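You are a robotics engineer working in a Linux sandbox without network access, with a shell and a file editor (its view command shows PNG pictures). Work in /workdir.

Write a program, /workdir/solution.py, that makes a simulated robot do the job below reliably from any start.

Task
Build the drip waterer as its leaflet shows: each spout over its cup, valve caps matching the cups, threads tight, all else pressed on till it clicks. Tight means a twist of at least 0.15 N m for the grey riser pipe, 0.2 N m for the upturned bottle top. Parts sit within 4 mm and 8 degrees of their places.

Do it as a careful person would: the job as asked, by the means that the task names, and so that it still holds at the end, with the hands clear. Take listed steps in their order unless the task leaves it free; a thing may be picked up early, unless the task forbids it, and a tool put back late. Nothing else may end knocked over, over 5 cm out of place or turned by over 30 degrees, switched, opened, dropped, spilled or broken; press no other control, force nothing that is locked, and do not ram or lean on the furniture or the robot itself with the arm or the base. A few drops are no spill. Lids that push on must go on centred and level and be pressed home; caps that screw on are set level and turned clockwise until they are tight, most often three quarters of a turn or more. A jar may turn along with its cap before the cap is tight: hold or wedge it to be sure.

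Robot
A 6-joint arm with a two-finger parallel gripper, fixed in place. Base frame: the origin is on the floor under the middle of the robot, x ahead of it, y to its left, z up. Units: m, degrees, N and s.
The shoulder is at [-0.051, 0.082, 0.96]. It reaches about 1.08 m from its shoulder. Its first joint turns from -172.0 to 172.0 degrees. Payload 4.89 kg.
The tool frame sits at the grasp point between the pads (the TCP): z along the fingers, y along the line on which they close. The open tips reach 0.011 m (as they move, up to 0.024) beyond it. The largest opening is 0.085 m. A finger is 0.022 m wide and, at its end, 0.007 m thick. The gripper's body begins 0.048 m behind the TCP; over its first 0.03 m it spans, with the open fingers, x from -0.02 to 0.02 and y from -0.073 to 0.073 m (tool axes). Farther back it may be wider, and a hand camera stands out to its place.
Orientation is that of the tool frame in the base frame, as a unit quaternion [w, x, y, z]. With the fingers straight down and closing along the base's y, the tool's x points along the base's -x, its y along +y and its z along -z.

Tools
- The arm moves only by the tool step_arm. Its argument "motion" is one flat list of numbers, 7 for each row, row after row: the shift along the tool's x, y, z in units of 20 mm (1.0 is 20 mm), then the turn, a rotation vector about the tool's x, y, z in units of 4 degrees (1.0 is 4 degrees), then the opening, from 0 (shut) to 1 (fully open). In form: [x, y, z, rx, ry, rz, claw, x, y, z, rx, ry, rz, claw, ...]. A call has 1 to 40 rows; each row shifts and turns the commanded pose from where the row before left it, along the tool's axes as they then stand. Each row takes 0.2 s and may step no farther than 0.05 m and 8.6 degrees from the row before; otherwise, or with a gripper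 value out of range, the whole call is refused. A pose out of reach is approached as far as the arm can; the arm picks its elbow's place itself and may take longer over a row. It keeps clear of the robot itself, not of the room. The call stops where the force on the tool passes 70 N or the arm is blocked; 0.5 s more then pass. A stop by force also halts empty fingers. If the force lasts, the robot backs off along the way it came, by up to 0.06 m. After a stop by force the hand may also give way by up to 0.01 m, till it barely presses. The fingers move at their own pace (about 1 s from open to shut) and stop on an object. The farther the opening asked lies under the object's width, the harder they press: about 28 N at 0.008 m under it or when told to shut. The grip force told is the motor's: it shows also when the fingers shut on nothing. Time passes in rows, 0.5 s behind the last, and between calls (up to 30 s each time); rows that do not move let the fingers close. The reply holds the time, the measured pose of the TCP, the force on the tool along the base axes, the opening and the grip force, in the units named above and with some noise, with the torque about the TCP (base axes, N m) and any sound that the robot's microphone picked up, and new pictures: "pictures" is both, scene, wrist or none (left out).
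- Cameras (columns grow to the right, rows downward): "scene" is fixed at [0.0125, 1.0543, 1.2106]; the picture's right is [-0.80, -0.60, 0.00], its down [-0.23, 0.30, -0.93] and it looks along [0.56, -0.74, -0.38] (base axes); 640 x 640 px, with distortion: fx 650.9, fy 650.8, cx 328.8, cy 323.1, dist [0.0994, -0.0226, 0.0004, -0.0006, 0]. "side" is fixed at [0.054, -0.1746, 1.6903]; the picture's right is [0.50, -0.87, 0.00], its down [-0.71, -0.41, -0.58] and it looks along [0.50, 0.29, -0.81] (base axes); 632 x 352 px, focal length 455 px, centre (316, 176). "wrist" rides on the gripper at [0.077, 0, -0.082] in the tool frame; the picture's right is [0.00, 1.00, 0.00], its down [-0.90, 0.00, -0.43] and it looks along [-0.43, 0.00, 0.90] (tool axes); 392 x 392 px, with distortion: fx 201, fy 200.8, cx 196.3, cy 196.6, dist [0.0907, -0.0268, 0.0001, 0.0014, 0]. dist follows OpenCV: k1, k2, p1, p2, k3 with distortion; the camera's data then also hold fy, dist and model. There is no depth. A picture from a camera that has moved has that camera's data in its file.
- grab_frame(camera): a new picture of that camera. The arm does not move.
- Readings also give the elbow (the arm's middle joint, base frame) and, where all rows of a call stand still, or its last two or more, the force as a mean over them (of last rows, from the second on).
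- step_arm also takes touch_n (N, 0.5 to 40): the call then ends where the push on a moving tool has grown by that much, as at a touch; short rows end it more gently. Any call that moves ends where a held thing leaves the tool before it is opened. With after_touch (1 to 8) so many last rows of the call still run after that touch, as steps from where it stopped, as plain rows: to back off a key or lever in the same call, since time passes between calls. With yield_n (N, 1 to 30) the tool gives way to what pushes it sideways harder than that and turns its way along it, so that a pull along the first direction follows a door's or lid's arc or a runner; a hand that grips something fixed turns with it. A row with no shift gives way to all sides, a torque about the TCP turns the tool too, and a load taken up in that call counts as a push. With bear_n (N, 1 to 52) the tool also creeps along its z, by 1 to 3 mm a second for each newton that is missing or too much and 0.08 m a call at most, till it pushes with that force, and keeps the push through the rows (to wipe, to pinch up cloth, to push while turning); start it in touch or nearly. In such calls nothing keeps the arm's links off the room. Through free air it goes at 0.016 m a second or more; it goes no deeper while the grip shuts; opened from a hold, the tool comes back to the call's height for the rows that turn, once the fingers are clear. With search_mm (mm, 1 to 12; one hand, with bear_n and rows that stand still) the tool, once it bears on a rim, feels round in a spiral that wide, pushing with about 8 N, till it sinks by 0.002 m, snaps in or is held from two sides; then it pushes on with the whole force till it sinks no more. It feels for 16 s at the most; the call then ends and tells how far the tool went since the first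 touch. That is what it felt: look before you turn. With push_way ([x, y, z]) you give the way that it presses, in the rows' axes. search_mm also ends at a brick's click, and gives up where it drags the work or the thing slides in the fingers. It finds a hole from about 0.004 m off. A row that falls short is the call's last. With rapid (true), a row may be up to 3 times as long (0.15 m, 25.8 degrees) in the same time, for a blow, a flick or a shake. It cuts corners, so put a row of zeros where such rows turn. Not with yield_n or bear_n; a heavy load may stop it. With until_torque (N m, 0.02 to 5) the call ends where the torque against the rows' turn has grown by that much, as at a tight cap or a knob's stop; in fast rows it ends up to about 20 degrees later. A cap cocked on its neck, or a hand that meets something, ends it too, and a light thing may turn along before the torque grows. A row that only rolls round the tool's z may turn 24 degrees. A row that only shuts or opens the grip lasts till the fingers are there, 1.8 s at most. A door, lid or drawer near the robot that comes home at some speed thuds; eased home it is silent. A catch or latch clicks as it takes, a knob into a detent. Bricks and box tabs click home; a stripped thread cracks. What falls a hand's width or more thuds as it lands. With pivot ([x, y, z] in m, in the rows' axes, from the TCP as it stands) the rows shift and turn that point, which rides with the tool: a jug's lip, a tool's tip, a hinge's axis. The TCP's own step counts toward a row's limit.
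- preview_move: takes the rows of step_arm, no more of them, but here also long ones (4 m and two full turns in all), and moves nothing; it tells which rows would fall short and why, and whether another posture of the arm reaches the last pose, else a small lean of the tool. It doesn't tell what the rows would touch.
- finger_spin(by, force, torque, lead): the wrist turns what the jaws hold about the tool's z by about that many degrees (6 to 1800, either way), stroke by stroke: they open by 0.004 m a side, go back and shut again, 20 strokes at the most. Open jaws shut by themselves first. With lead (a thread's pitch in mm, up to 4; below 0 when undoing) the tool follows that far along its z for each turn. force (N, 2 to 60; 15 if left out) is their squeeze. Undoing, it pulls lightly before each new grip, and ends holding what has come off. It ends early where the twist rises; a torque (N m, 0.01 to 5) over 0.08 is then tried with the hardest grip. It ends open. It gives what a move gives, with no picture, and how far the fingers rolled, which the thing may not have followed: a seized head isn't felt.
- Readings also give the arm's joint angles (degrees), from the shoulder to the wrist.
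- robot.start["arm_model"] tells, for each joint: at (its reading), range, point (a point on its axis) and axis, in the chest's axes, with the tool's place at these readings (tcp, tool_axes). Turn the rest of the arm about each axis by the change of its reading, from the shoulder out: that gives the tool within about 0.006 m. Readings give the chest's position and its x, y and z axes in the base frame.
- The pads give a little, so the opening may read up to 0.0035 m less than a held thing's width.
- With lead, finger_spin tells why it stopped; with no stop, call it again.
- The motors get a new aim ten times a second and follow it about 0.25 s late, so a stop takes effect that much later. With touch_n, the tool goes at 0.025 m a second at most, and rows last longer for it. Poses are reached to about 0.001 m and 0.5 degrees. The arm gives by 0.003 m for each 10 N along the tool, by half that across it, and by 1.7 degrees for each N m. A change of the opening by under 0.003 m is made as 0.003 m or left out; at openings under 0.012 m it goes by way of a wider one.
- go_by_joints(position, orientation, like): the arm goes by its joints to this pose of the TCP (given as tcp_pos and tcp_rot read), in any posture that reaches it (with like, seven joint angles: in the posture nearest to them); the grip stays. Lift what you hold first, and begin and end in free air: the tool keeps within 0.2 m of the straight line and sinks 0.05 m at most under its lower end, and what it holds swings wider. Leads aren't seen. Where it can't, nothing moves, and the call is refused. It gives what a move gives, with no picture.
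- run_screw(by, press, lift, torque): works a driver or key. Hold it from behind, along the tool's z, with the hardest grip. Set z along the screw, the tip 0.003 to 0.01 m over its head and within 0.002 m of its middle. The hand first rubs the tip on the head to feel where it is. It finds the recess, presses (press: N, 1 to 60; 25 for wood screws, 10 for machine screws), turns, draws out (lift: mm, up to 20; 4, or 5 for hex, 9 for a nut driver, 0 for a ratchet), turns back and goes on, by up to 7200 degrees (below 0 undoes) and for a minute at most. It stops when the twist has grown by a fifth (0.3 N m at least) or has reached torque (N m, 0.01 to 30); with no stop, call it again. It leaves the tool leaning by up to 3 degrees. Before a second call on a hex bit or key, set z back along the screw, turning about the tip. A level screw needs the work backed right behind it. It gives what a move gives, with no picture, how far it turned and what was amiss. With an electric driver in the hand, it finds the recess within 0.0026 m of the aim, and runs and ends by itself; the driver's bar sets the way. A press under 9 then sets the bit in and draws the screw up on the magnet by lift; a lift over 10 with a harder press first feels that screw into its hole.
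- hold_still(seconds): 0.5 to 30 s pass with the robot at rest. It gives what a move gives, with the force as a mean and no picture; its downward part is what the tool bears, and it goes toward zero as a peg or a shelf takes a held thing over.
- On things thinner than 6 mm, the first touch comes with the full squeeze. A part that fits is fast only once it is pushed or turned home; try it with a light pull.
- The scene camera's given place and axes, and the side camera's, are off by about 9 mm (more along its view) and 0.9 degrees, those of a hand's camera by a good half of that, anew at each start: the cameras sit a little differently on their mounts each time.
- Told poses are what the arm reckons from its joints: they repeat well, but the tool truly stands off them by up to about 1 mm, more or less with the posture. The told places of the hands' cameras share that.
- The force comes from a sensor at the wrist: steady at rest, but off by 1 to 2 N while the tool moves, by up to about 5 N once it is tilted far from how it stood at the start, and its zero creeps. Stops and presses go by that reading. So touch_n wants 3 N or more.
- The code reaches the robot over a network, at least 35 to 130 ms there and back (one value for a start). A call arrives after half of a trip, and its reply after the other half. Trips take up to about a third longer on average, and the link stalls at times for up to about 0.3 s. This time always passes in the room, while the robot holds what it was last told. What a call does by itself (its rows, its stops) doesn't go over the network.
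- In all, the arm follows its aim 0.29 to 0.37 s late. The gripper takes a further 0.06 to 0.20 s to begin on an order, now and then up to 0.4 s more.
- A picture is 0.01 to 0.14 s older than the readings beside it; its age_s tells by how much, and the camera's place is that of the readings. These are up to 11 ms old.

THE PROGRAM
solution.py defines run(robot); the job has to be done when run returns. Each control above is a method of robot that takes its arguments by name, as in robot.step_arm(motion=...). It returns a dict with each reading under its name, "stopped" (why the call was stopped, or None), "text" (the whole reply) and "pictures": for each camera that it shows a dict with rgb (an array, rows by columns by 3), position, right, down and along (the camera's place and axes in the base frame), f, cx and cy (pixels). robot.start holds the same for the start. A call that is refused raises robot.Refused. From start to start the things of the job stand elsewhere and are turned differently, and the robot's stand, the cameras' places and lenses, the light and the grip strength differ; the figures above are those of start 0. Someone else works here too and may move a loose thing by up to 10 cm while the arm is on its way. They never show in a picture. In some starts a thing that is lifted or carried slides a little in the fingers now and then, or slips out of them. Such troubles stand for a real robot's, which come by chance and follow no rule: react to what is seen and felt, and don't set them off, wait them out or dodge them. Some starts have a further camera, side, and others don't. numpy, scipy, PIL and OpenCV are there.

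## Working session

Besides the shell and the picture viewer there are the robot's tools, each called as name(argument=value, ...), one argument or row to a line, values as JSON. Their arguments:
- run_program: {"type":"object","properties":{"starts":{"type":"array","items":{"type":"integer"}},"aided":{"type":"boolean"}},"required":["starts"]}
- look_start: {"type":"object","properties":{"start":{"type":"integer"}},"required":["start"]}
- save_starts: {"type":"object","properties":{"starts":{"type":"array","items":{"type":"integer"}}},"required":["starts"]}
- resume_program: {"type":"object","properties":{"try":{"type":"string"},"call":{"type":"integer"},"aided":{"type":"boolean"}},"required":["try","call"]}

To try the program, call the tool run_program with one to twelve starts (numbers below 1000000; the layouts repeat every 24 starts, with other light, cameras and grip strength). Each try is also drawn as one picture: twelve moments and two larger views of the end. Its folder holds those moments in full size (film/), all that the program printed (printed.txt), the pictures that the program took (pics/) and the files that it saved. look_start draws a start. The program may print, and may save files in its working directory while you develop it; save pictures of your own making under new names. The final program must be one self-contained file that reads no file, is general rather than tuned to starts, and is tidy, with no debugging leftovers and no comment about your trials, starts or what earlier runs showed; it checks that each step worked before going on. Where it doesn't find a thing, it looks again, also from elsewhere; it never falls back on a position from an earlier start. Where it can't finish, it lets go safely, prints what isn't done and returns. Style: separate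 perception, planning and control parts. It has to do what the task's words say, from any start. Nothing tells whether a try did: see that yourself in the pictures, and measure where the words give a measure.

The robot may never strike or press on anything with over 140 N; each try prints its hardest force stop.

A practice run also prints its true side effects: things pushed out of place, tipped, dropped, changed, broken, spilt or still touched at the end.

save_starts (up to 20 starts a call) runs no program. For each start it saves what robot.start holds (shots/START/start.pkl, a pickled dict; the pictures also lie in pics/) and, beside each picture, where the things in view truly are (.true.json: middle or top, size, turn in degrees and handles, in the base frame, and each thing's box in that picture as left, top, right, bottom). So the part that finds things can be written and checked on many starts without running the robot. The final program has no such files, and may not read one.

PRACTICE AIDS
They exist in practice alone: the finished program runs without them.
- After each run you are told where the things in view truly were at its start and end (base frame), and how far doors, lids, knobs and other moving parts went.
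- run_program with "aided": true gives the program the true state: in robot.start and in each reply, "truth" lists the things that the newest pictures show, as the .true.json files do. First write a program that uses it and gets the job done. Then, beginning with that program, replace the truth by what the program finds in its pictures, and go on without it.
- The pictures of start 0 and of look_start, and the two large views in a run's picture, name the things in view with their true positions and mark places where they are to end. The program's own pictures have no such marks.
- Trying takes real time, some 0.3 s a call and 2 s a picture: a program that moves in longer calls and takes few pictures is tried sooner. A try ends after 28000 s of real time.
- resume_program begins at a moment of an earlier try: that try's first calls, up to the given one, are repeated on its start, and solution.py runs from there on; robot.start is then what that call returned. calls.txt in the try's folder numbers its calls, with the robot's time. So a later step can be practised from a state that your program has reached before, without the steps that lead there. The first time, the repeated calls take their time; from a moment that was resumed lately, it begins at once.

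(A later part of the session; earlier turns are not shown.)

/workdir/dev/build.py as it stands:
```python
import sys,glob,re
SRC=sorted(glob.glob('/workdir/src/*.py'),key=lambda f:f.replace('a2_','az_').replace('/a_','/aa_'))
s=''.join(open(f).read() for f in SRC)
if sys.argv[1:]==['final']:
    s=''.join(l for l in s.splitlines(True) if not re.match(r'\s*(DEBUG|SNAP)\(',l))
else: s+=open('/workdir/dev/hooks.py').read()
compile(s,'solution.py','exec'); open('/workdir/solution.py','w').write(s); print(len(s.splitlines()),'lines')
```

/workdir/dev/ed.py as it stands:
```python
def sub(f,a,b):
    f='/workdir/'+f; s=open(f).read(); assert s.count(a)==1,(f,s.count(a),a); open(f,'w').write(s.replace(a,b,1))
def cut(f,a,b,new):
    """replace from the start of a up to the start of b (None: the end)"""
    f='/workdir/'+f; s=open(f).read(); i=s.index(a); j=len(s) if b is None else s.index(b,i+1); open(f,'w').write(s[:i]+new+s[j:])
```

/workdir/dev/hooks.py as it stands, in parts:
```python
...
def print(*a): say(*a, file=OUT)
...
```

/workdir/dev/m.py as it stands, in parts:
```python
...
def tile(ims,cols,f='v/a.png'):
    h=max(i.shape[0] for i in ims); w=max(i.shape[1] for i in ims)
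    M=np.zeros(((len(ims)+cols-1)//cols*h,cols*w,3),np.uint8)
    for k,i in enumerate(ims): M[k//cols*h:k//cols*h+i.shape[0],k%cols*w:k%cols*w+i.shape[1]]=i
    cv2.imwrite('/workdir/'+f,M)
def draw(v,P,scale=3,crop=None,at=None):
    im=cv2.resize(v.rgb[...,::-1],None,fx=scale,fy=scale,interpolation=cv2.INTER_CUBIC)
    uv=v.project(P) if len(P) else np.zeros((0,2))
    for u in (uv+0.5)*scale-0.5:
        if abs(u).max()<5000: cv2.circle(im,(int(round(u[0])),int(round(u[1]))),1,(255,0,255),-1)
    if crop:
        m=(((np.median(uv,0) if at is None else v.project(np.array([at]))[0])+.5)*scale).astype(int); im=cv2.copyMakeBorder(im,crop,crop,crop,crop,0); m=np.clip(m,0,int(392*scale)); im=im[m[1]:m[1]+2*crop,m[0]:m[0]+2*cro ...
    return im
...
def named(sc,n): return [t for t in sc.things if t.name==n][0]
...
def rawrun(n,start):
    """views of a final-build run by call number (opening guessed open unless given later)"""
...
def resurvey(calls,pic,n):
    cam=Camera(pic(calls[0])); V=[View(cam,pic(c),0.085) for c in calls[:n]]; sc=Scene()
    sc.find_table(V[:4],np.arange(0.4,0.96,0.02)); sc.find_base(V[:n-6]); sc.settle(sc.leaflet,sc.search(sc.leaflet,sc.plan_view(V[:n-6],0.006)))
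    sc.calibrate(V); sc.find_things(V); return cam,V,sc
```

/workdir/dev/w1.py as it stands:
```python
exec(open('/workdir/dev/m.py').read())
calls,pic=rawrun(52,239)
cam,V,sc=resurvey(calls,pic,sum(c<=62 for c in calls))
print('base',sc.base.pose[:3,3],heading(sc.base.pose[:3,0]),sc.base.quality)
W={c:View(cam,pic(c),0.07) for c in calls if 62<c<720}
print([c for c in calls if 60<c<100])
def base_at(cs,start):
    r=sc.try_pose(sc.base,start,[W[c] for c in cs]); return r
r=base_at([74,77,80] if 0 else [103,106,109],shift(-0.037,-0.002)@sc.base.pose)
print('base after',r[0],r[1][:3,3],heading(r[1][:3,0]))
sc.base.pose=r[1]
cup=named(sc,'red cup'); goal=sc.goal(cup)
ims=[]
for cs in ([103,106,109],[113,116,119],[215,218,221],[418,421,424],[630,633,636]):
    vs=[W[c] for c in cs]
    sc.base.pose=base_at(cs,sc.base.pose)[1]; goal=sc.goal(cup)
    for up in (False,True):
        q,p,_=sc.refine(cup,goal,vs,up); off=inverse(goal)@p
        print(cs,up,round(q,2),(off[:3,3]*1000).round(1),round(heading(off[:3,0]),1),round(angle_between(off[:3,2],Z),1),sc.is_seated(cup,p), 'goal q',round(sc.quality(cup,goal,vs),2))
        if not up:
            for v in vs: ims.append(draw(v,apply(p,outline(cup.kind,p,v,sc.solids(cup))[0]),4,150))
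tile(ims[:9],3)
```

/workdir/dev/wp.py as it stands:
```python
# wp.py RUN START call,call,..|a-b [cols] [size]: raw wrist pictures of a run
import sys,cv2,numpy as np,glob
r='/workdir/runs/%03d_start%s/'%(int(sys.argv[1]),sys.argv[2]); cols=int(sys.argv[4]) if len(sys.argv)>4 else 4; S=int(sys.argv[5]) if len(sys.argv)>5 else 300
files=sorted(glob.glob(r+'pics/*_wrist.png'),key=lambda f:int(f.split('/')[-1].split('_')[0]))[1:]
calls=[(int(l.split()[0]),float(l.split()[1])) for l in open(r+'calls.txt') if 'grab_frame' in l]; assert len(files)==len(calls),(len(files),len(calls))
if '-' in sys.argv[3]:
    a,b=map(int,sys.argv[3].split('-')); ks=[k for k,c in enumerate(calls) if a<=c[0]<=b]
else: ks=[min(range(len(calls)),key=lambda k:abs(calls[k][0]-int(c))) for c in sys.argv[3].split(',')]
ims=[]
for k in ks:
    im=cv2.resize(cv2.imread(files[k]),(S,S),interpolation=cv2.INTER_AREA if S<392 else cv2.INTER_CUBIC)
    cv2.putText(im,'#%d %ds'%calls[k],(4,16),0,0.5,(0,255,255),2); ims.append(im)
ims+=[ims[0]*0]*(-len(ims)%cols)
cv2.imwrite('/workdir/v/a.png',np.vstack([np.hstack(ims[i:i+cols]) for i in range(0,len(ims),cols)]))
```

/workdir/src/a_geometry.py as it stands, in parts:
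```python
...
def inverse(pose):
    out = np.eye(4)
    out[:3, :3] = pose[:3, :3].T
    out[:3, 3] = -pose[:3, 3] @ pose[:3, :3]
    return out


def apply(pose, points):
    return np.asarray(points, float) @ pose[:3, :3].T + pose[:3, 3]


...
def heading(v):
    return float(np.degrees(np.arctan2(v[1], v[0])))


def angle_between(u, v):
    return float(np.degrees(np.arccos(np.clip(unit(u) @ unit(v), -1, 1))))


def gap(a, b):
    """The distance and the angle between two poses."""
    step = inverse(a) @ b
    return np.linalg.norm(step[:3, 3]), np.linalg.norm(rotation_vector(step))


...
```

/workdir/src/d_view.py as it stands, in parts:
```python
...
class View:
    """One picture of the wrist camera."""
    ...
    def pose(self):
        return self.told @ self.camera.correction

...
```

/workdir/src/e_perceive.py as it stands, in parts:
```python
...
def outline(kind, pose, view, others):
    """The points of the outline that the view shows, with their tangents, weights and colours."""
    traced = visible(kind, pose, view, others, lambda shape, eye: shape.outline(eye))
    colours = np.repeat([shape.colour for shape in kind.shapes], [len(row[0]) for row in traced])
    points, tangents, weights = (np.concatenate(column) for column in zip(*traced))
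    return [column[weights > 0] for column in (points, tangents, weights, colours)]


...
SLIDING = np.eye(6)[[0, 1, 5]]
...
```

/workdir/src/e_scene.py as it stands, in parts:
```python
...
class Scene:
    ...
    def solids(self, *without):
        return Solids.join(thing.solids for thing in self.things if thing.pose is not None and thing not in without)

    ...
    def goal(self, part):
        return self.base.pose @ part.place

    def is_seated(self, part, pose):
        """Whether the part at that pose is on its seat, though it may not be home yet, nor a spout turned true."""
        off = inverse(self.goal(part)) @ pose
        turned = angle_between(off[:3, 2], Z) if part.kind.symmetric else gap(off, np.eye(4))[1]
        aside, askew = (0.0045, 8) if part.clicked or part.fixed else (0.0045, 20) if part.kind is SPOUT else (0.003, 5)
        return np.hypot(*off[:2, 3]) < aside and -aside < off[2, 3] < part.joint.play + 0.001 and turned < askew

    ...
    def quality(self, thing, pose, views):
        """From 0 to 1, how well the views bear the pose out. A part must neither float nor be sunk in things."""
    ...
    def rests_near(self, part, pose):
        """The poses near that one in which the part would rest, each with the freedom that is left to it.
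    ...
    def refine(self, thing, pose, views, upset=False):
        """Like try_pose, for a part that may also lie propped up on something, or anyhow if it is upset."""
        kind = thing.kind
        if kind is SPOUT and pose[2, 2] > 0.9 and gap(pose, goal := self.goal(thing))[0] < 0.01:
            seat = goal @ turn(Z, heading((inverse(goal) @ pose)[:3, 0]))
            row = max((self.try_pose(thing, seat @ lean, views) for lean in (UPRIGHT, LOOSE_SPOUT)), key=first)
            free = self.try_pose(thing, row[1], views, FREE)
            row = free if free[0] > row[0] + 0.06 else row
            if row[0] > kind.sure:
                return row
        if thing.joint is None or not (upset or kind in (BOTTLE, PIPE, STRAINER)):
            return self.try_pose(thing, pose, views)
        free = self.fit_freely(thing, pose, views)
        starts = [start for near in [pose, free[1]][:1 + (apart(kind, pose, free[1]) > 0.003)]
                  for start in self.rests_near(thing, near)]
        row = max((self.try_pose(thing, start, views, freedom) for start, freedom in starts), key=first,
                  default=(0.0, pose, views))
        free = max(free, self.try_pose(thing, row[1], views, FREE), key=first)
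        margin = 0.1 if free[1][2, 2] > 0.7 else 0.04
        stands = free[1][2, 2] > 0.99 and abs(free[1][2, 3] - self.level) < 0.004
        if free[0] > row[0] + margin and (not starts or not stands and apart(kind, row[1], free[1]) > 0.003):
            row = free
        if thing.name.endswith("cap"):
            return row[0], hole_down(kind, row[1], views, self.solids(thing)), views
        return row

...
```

```bash
cd /workdir && python - <<'E'
exec(open('dev/ed.py').read())
sub('src/e_scene.py','''                  for start in self.rests_near(thing, near)]
''','''                  for start in self.rests_near(thing, near)]
        if thing.name.endswith("cup") and gap(pose, self.goal(thing))[0] < 0.015:
            starts.append((self.goal(thing), SLIDING))
''')
E
python dev/w1.py
for s in 051_start226 052_start237; do awk '$2>90 && $2<400 && $4=="grab_frame"{printf "%s(%s) ", $1,$2}' runs/$s/calls.txt; echo; done
```

```text
base [0.7231 0.1991 0.7204] -177.0479299459152 0.7763089198170792
[62, 71, 74, 77, 80, 83, 86, 89, 96]
base after 0.6567861921113182 [0.6859 0.1965 0.7204] -177.96871027578973
[103, 106, 109] False 0.56 [-0.5 -0.1  0. ] -6.0 0.0 False goal q 0.52
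[103, 106, 109] True 0.56 [-0.5 -0.1  0. ] -6.0 0.0 False goal q 0.52
[113, 116, 119] False 0.55 [-0.3 -0.2  0. ] -5.7 0.0 False goal q 0.52
[113, 116, 119] True 0.55 [-0.3 -0.2  0. ] -5.7 0.0 False goal q 0.52
[215, 218, 221] False 0.58 [0.5 1.2 0. ] -5.0 0.0 True goal q 0.47
[215, 218, 221] True 0.58 [0.5 1.2 0. ] -5.0 0.0 True goal q 0.47
[418, 421, 424] False 0.56 [0.8 0.7 0. ] -5.1 0.0 False goal q 0.44
[418, 421, 424] True 0.56 [0.8 0.7 0. ] -5.1 0.0 False goal q 0.44
[630, 633, 636] False 0.6 [-0.8 -0.1  0. ] -2.9 0.0 True goal q 0.53
[630, 633, 636] True 0.6 [-0.8 -0.1  0. ] -2.9 0.0 True goal q 0.53
65(93.4) 68(98.5) 71(101.5) 74(106.0) 81(119.5) 112(175.9) 115(180.9) 118(183.9) 122(189.9) 125(194.9) 128(197.9) 131(202.5) 134(208.3) 137(212.2) 140(216.0) 143(221.1) 146(224.1) 149(231.5) 163(264.9) 166(269.9) 169(272.9) 172(279.9) 179(288.9) 186(302.6) 189(307.7) 192(310.7) 195(314.7) 198(319.8) 201(322.8) 204(326.5) 211(342.0) 218(356.5) 221(361.6) 224(364.6) 227(369.7) 230(374.8) 233(377.8) 236(381.8) 243(396.9) 
65(92.8) 68(97.9) 71(100.9) 74(106.2) 82(127.7) 89(145.8) 92(150.8) 95(153.9) 99(159.7) 102(164.8) 105(167.8) 108(172.3) 111(178.2) 114(182.0) 117(185.7) 124(195.0) 131(208.5) 134(213.6) 137(216.6) 140(220.3) 143(225.3) 146(228.4) 149(232.5) 152(237.6) 155(240.6) 158(249.4) 172(286.3) 175(291.3) 178(294.4) 181(303.9) 188(318.4) 195(332.6) 198(337.7) 201(340.7) 204(346.2) 207(351.3) 210(354.3) 213(358.3) 220(373.9) 227(388.8) 230(393.8) 233(396.9) 
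```

```bash
cd /workdir && cat > dev/w2.py <<'E'
exec(open('/workdir/dev/m.py').read())
ims=[]
for run,st,sets in ((51,226,([112,115,118],[122,125,128],[163,166,169],[186,189,192])),(52,237,([89,92,95],[99,102,105],[131,134,137]))):
    calls,pic=rawrun(run,st)
    cam,V,sc=resurvey(calls,pic,sum(c<=62 for c in calls))
    W={c:View(cam,pic(c),0.07) for c in calls if 62<c<260}
    cup=named(sc,'red cup'); print(st,'start yaw',heading(cup.pose[:3,0]))
    for k,cs in enumerate(sets):
        vs=[W[c] for c in cs]; goal=sc.goal(cup)
        for up in (False,True):
            q,p,_=sc.refine(cup,goal,vs,up); off=inverse(goal)@p
            print(cs,up,round(q,2),(off[:3,3]*1000).round(1),round(heading(off[:3,0]),1),round(angle_between(off[:3,2],Z),1),sc.is_seated(cup,p), 'goal q',round(sc.quality(cup,goal,vs),2))
            if not up and k in (0,len(sets)-1):
                for v in vs: ims.append(draw(v,apply(p,outline(cup.kind,p,v,sc.solids(cup))[0]),4,150))
tile(ims,3)
E
python dev/w2.py
```

```text
226 start yaw 138.49070137612907
[112, 115, 118] False 0.57 [-1.7 -3.8  0. ] -0.7 0.0 False goal q 0.42
[112, 115, 118] True 0.57 [-1.7 -3.8  0. ] -0.7 0.0 False goal q 0.42
[122, 125, 128] False 0.57 [-1.4 -3.6  0. ] -1.7 0.0 False goal q 0.39
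[122, 125, 128] True 0.57 [-1.4 -3.6  0. ] -1.7 0.0 False goal q 0.39
[163, 166, 169] False 0.0 [0. 0. 0.] 0.0 0.0 True goal q 0.0
[163, 166, 169] True 0.0 [0. 0. 0.] 0.0 0.0 True goal q 0.0
[186, 189, 192] False 0.6 [2.4 0.2 0. ] -3.4 0.0 True goal q 0.42
[186, 189, 192] True 0.6 [2.3 0.2 0. ] -3.5 0.0 True goal q 0.42Traceback (most recent call last):
  File "/workdir/dev/w2.py", line 5, in <module>
    cam,V,sc=resurvey(calls,pic,sum(c<=62 for c in calls))
             ~~~~~~~~^^^^^^^^^^^^^^^^^^^^^^^^^^^^^^^^^^^^^
  File "<string>", line 76, in resurvey
  File "all", line 1095, in __init__
  File "all", line 446, in leaflet_steps
  File "all", line 446, in <genexpr>
TypeError: 'Thing' object is not callable
```

View /workdir/v/a.png

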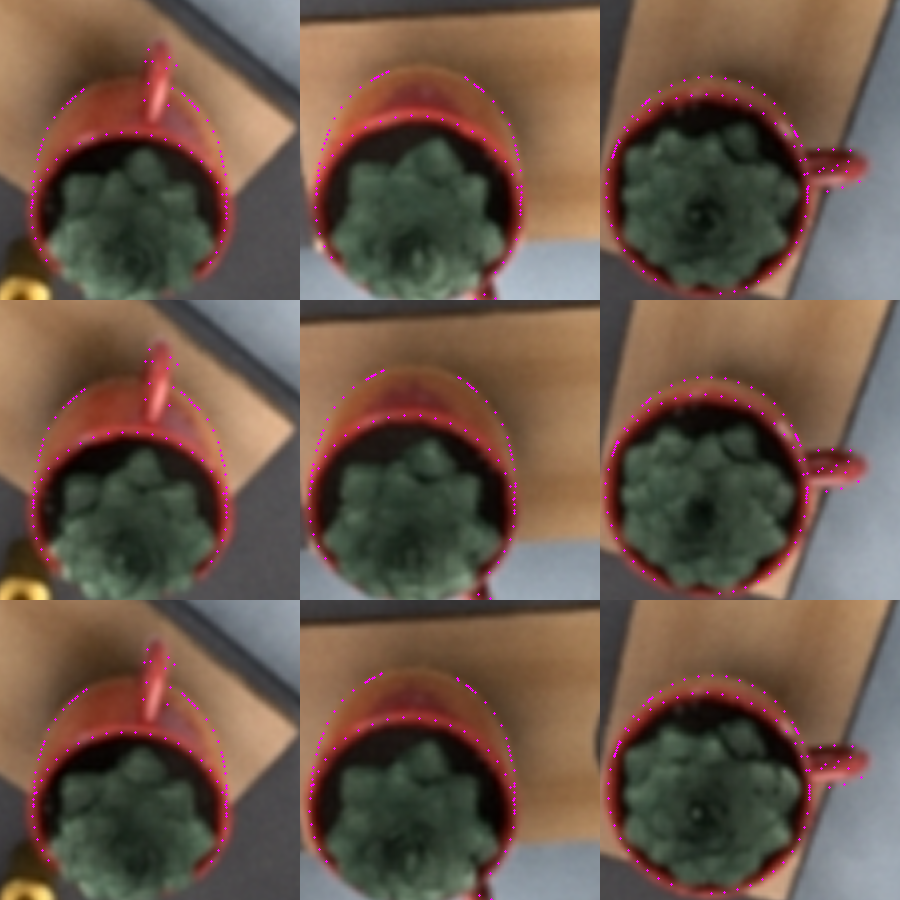

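```bash
cd /workdir && sed -i 's/cup=named/mug=named/; s/cup\.pose/mug.pose/g; s/goal(cup)/goal(mug)/; s/refine(cup/refine(mug/; s/is_seated(cup/is_seated(mug/; s/quality(cup/quality(mug/; s/cup\.kind/mug.kind/; s/solids(cup)/solids(mug)/' dev/w2.py && python dev/w2.py
```

```text
226 start yaw 138.49070137612907
[112, 115, 118] False 0.57 [-1.7 -3.8  0. ] -0.7 0.0 False goal q 0.42
[112, 115, 118] True 0.57 [-1.7 -3.8  0. ] -0.7 0.0 False goal q 0.42
[122, 125, 128] False 0.57 [-1.4 -3.6  0. ] -1.7 0.0 False goal q 0.39
[122, 125, 128] True 0.57 [-1.4 -3.6  0. ] -1.7 0.0 False goal q 0.39
[163, 166, 169] False 0.0 [0. 0. 0.] 0.0 0.0 True goal q 0.0
[163, 166, 169] True 0.0 [0. 0. 0.] 0.0 0.0 True goal q 0.0
[186, 189, 192] False 0.6 [2.4 0.2 0. ] -3.4 0.0 True goal q 0.42
[186, 189, 192] True 0.6 [2.3 0.2 0. ] -3.5 0.0 True goal q 0.42
237 start yaw 11.205096879797983
[89, 92, 95] False 0.64 [-0.1  1.2  0. ] -6.0 0.0 False goal q 0.53
[89, 92, 95] True 0.67 [0.  1.2 0.8] -5.1 0.0 False goal q 0.53
[99, 102, 105] False 0.62 [-0.   1.3  0. ] -6.4 0.0 False goal q 0.51
[99, 102, 105] True 0.66 [0.  1.4 1.2] -5.6 0.0 False goal q 0.51
[131, 134, 137] False 0.6 [-0.1  0.5  0. ] -1.2 0.0 True goal q 0.6
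[131, 134, 137] True 0.63 [-0.1  0.6  1.2] -0.2 0.0 True goal q 0.6
```

View /workdir/v/a.png

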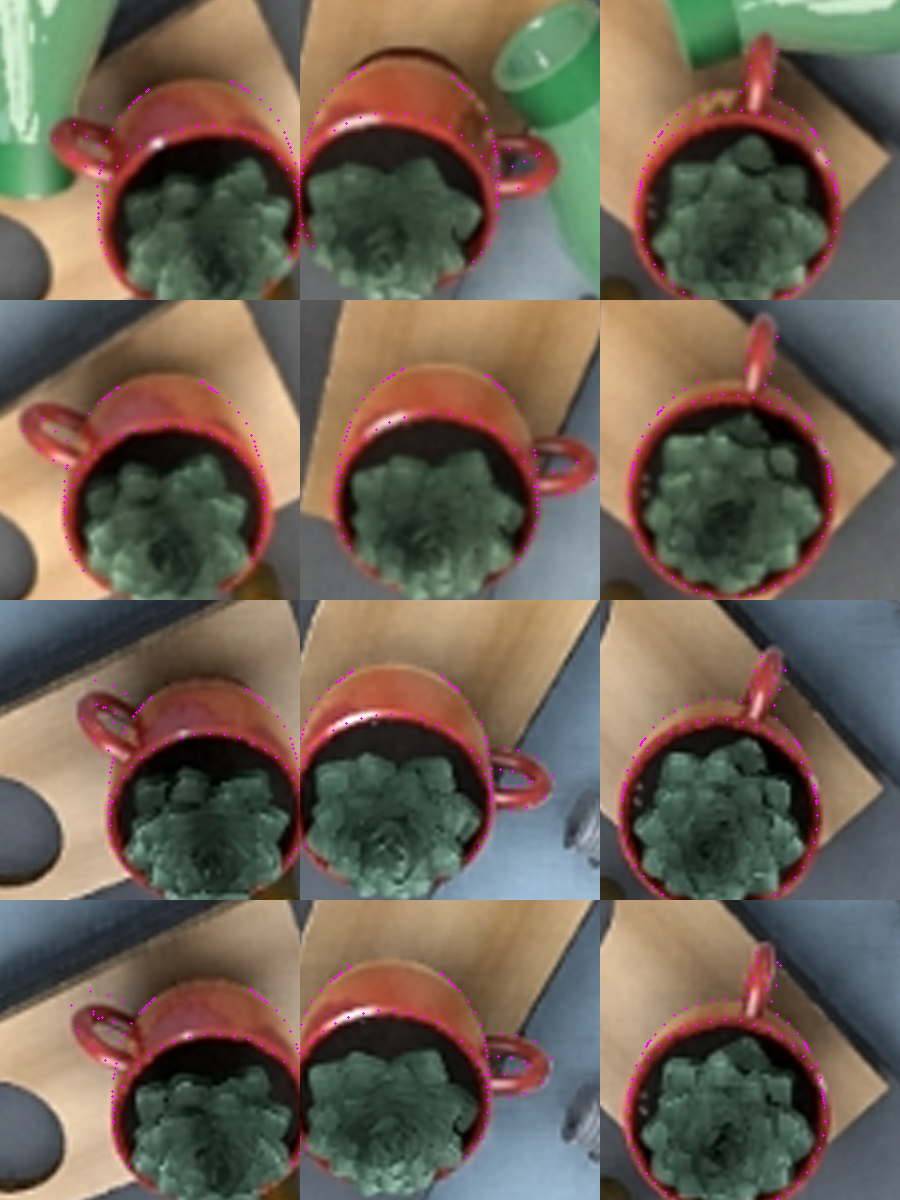

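```bash
cd /workdir && awk '$2>560 && $2<1130{printf "%s(%d)%s ", $1,$2,substr($4,1,1)}' runs/052_start236/calls.txt | tr ' ' '\n' | grep -v 'p$' | tr '\n' ' '
```

```text
327(561)s 328(561)g 329(562)s 330(566)s 331(567)s 332(568)s 334(577)s 335(578)g 336(579)s 337(586)s 338(587)s 339(589)s 340(591)s 342(593)s 343(596)s 344(598)s 345(599)s 346(600)g 348(607)s 349(607)g 351(612)s 352(612)g 354(615)s 355(615)g 357(621)s 358(621)g 359(622)s 360(625)s 361(627)s 362(628)s 364(635)s 365(635)g 366(636)s 367(643)s 368(645)s 369(647)s 371(652)s 372(652)g 374(657)s 375(657)g 377(660)s 378(660)g 380(665)s 381(665)g 382(666)s 383(669)s 384(670)s 385(672)s 386(674)s 387(678)s 388(680)s 389(682)s 390(682)g 392(690)s 393(690)g 395(695)s 396(695)g 398(698)s 399(698)g 401(704)s 402(704)g 403(705)s 404(708)s 405(710)s 406(711)s 408(717)s 409(717)g 410(718)s 411(725)s 412(727)s 413(729)s 415(734)s 416(734)g 418(739)s 419(740)g 421(743)s 422(743)g 424(747)s 425(747)g 426(748)s 427(752)s 428(754)s 430(773)s 431(773)g 433(779)s 434(779)g 436(782)s 437(782)g 439(785)s 440(785)g 442(790)s 443(790)g 445(794)s 446(794)g 448(798)s 449(798)g 450(799)s 451(802)s 452(804)s 453(805)s 454(807)s 455(808)s 456(811)s 457(811)g 459(818)s 460(818)g 462(823)s 463(823)g 465(826)s 466(826)g 468(831)s 469(831)g 470(833)s 471(836)s 472(837)s 473(839)s 475(845)s 476(845)g 477(846)s 478(853)s 479(855)s 480(857)s 482(862)s 483(862)g 485(867)s 486(867)g 488(870)s 489(870)g 491(874)s 492(875)g 493(876)s 494(879)s 495(881)s 496(882)s 497(884)s 498(885)s 499(887)s 500(887)g 502(894)s 503(894)g 505(899)s 506(899)g 508(902)s 509(902)g 511(908)s 512(908)g 513(909)s 514(912)s 515(914)s 516(916)s 518(923)s 519(923)g 520(925)s 521(932)s 522(933)s 523(935)s 525(940)s 526(940)g 528(945)s 529(946)g 531(949)s 532(949)g 534(953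)s 535(953)g 536(954)s 537(958)s 538(960)s 540(965)s 541(965)g 543(970)s 544(970)g 546(973)s 547(973)g 549(977)s 550(977)g 552(982)s 553(982)g 555(985)s 556(985)g 558(989)s 559(990)g 560(991)s 561(994)s 562(996)s 563(997)s 564(999)s 565(1000)s 566(1002)s 567(1002)g 569(1008)s 570(1008)g 577(1014)s 578(1014)g 580(1018)s 581(1018)g 583(1023)s 584(1023)g 585(1024)s 586(1027)s 587(1029)s 588(1030)s 590(1037)s 591(1037)g 592(1038)s 593(1045)s 594(1046)s 595(1049)s 596(1050)s 598(1054)s 599(1057)s 600(1060)s 601(1061)s 602(1061)g 604(1068)s 605(1068)g 607(1073)s 608(1073)g 610(1076)s 611(1076)g 613(1085)s 614(1085)g 615(1086)s 616(1089)s 617(1091)s 618(1092)s 620(1102)s 621(1111)s 622(1112)s 623(1113)s 624(1118)s 625(1119)s 626(1121)s 628(1125)s 629(1125)g 
```

View /workdir/runs/052_start236/film.png

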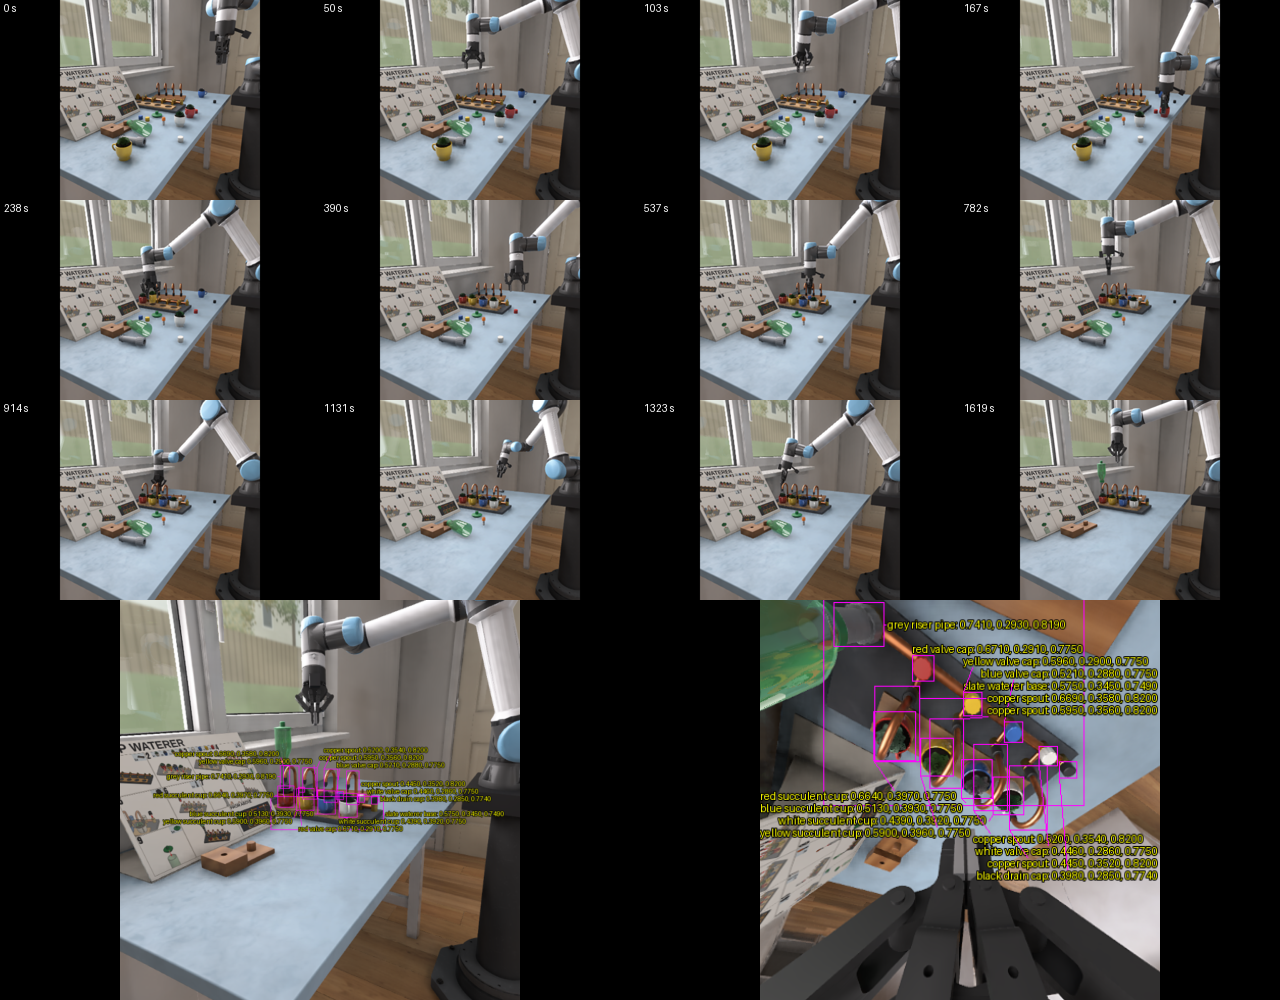

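```bash
cd /workdir && python dev/wp.py 52 236 416,419,425,431,446,449,526,529,535,541,556,559 4 330
```

```text
(no output)
```

View /workdir/v/a.png

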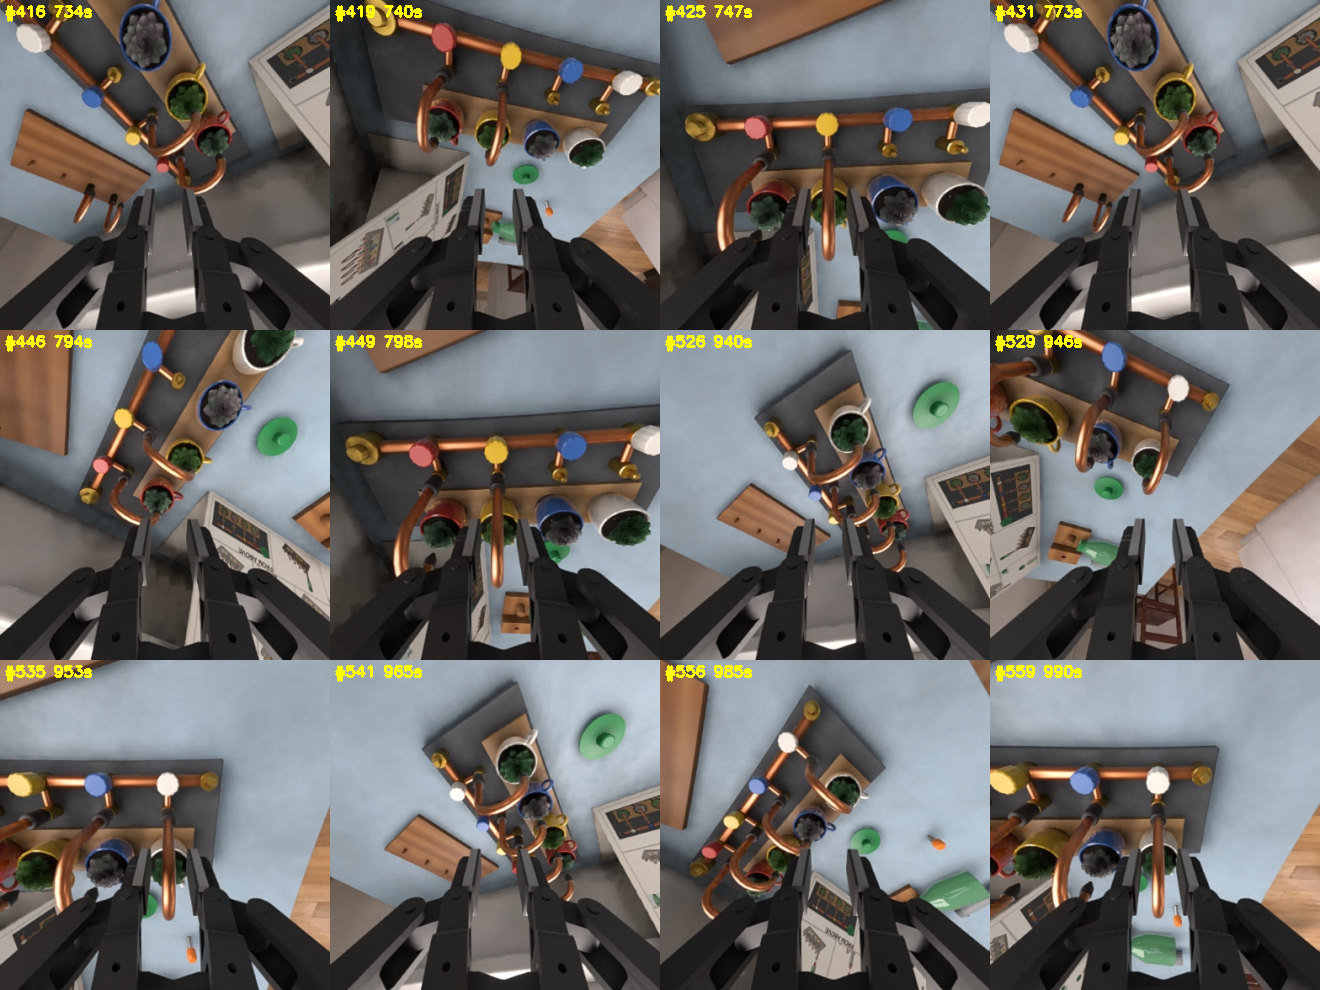

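```bash
cd /workdir && python dev/build.py final && python dev/lint.py; awk 'length>120' solution.py; grep -n "DEBUG\|SNAP\|open(\|pickle\|truth" solution.py; cp solution.py /tmp/final_v5.py; diff /tmp/final_v4.py solution.py
```

```text
2403 lines
unused []
skin 284 {'eye'}
undefined set()
[]
1245a1246,1247
>         if thing.name.endswith("cup") and gap(pose, self.goal(thing))[0] < 0.015:
>             starts.append((self.goal(thing), SLIDING))
```

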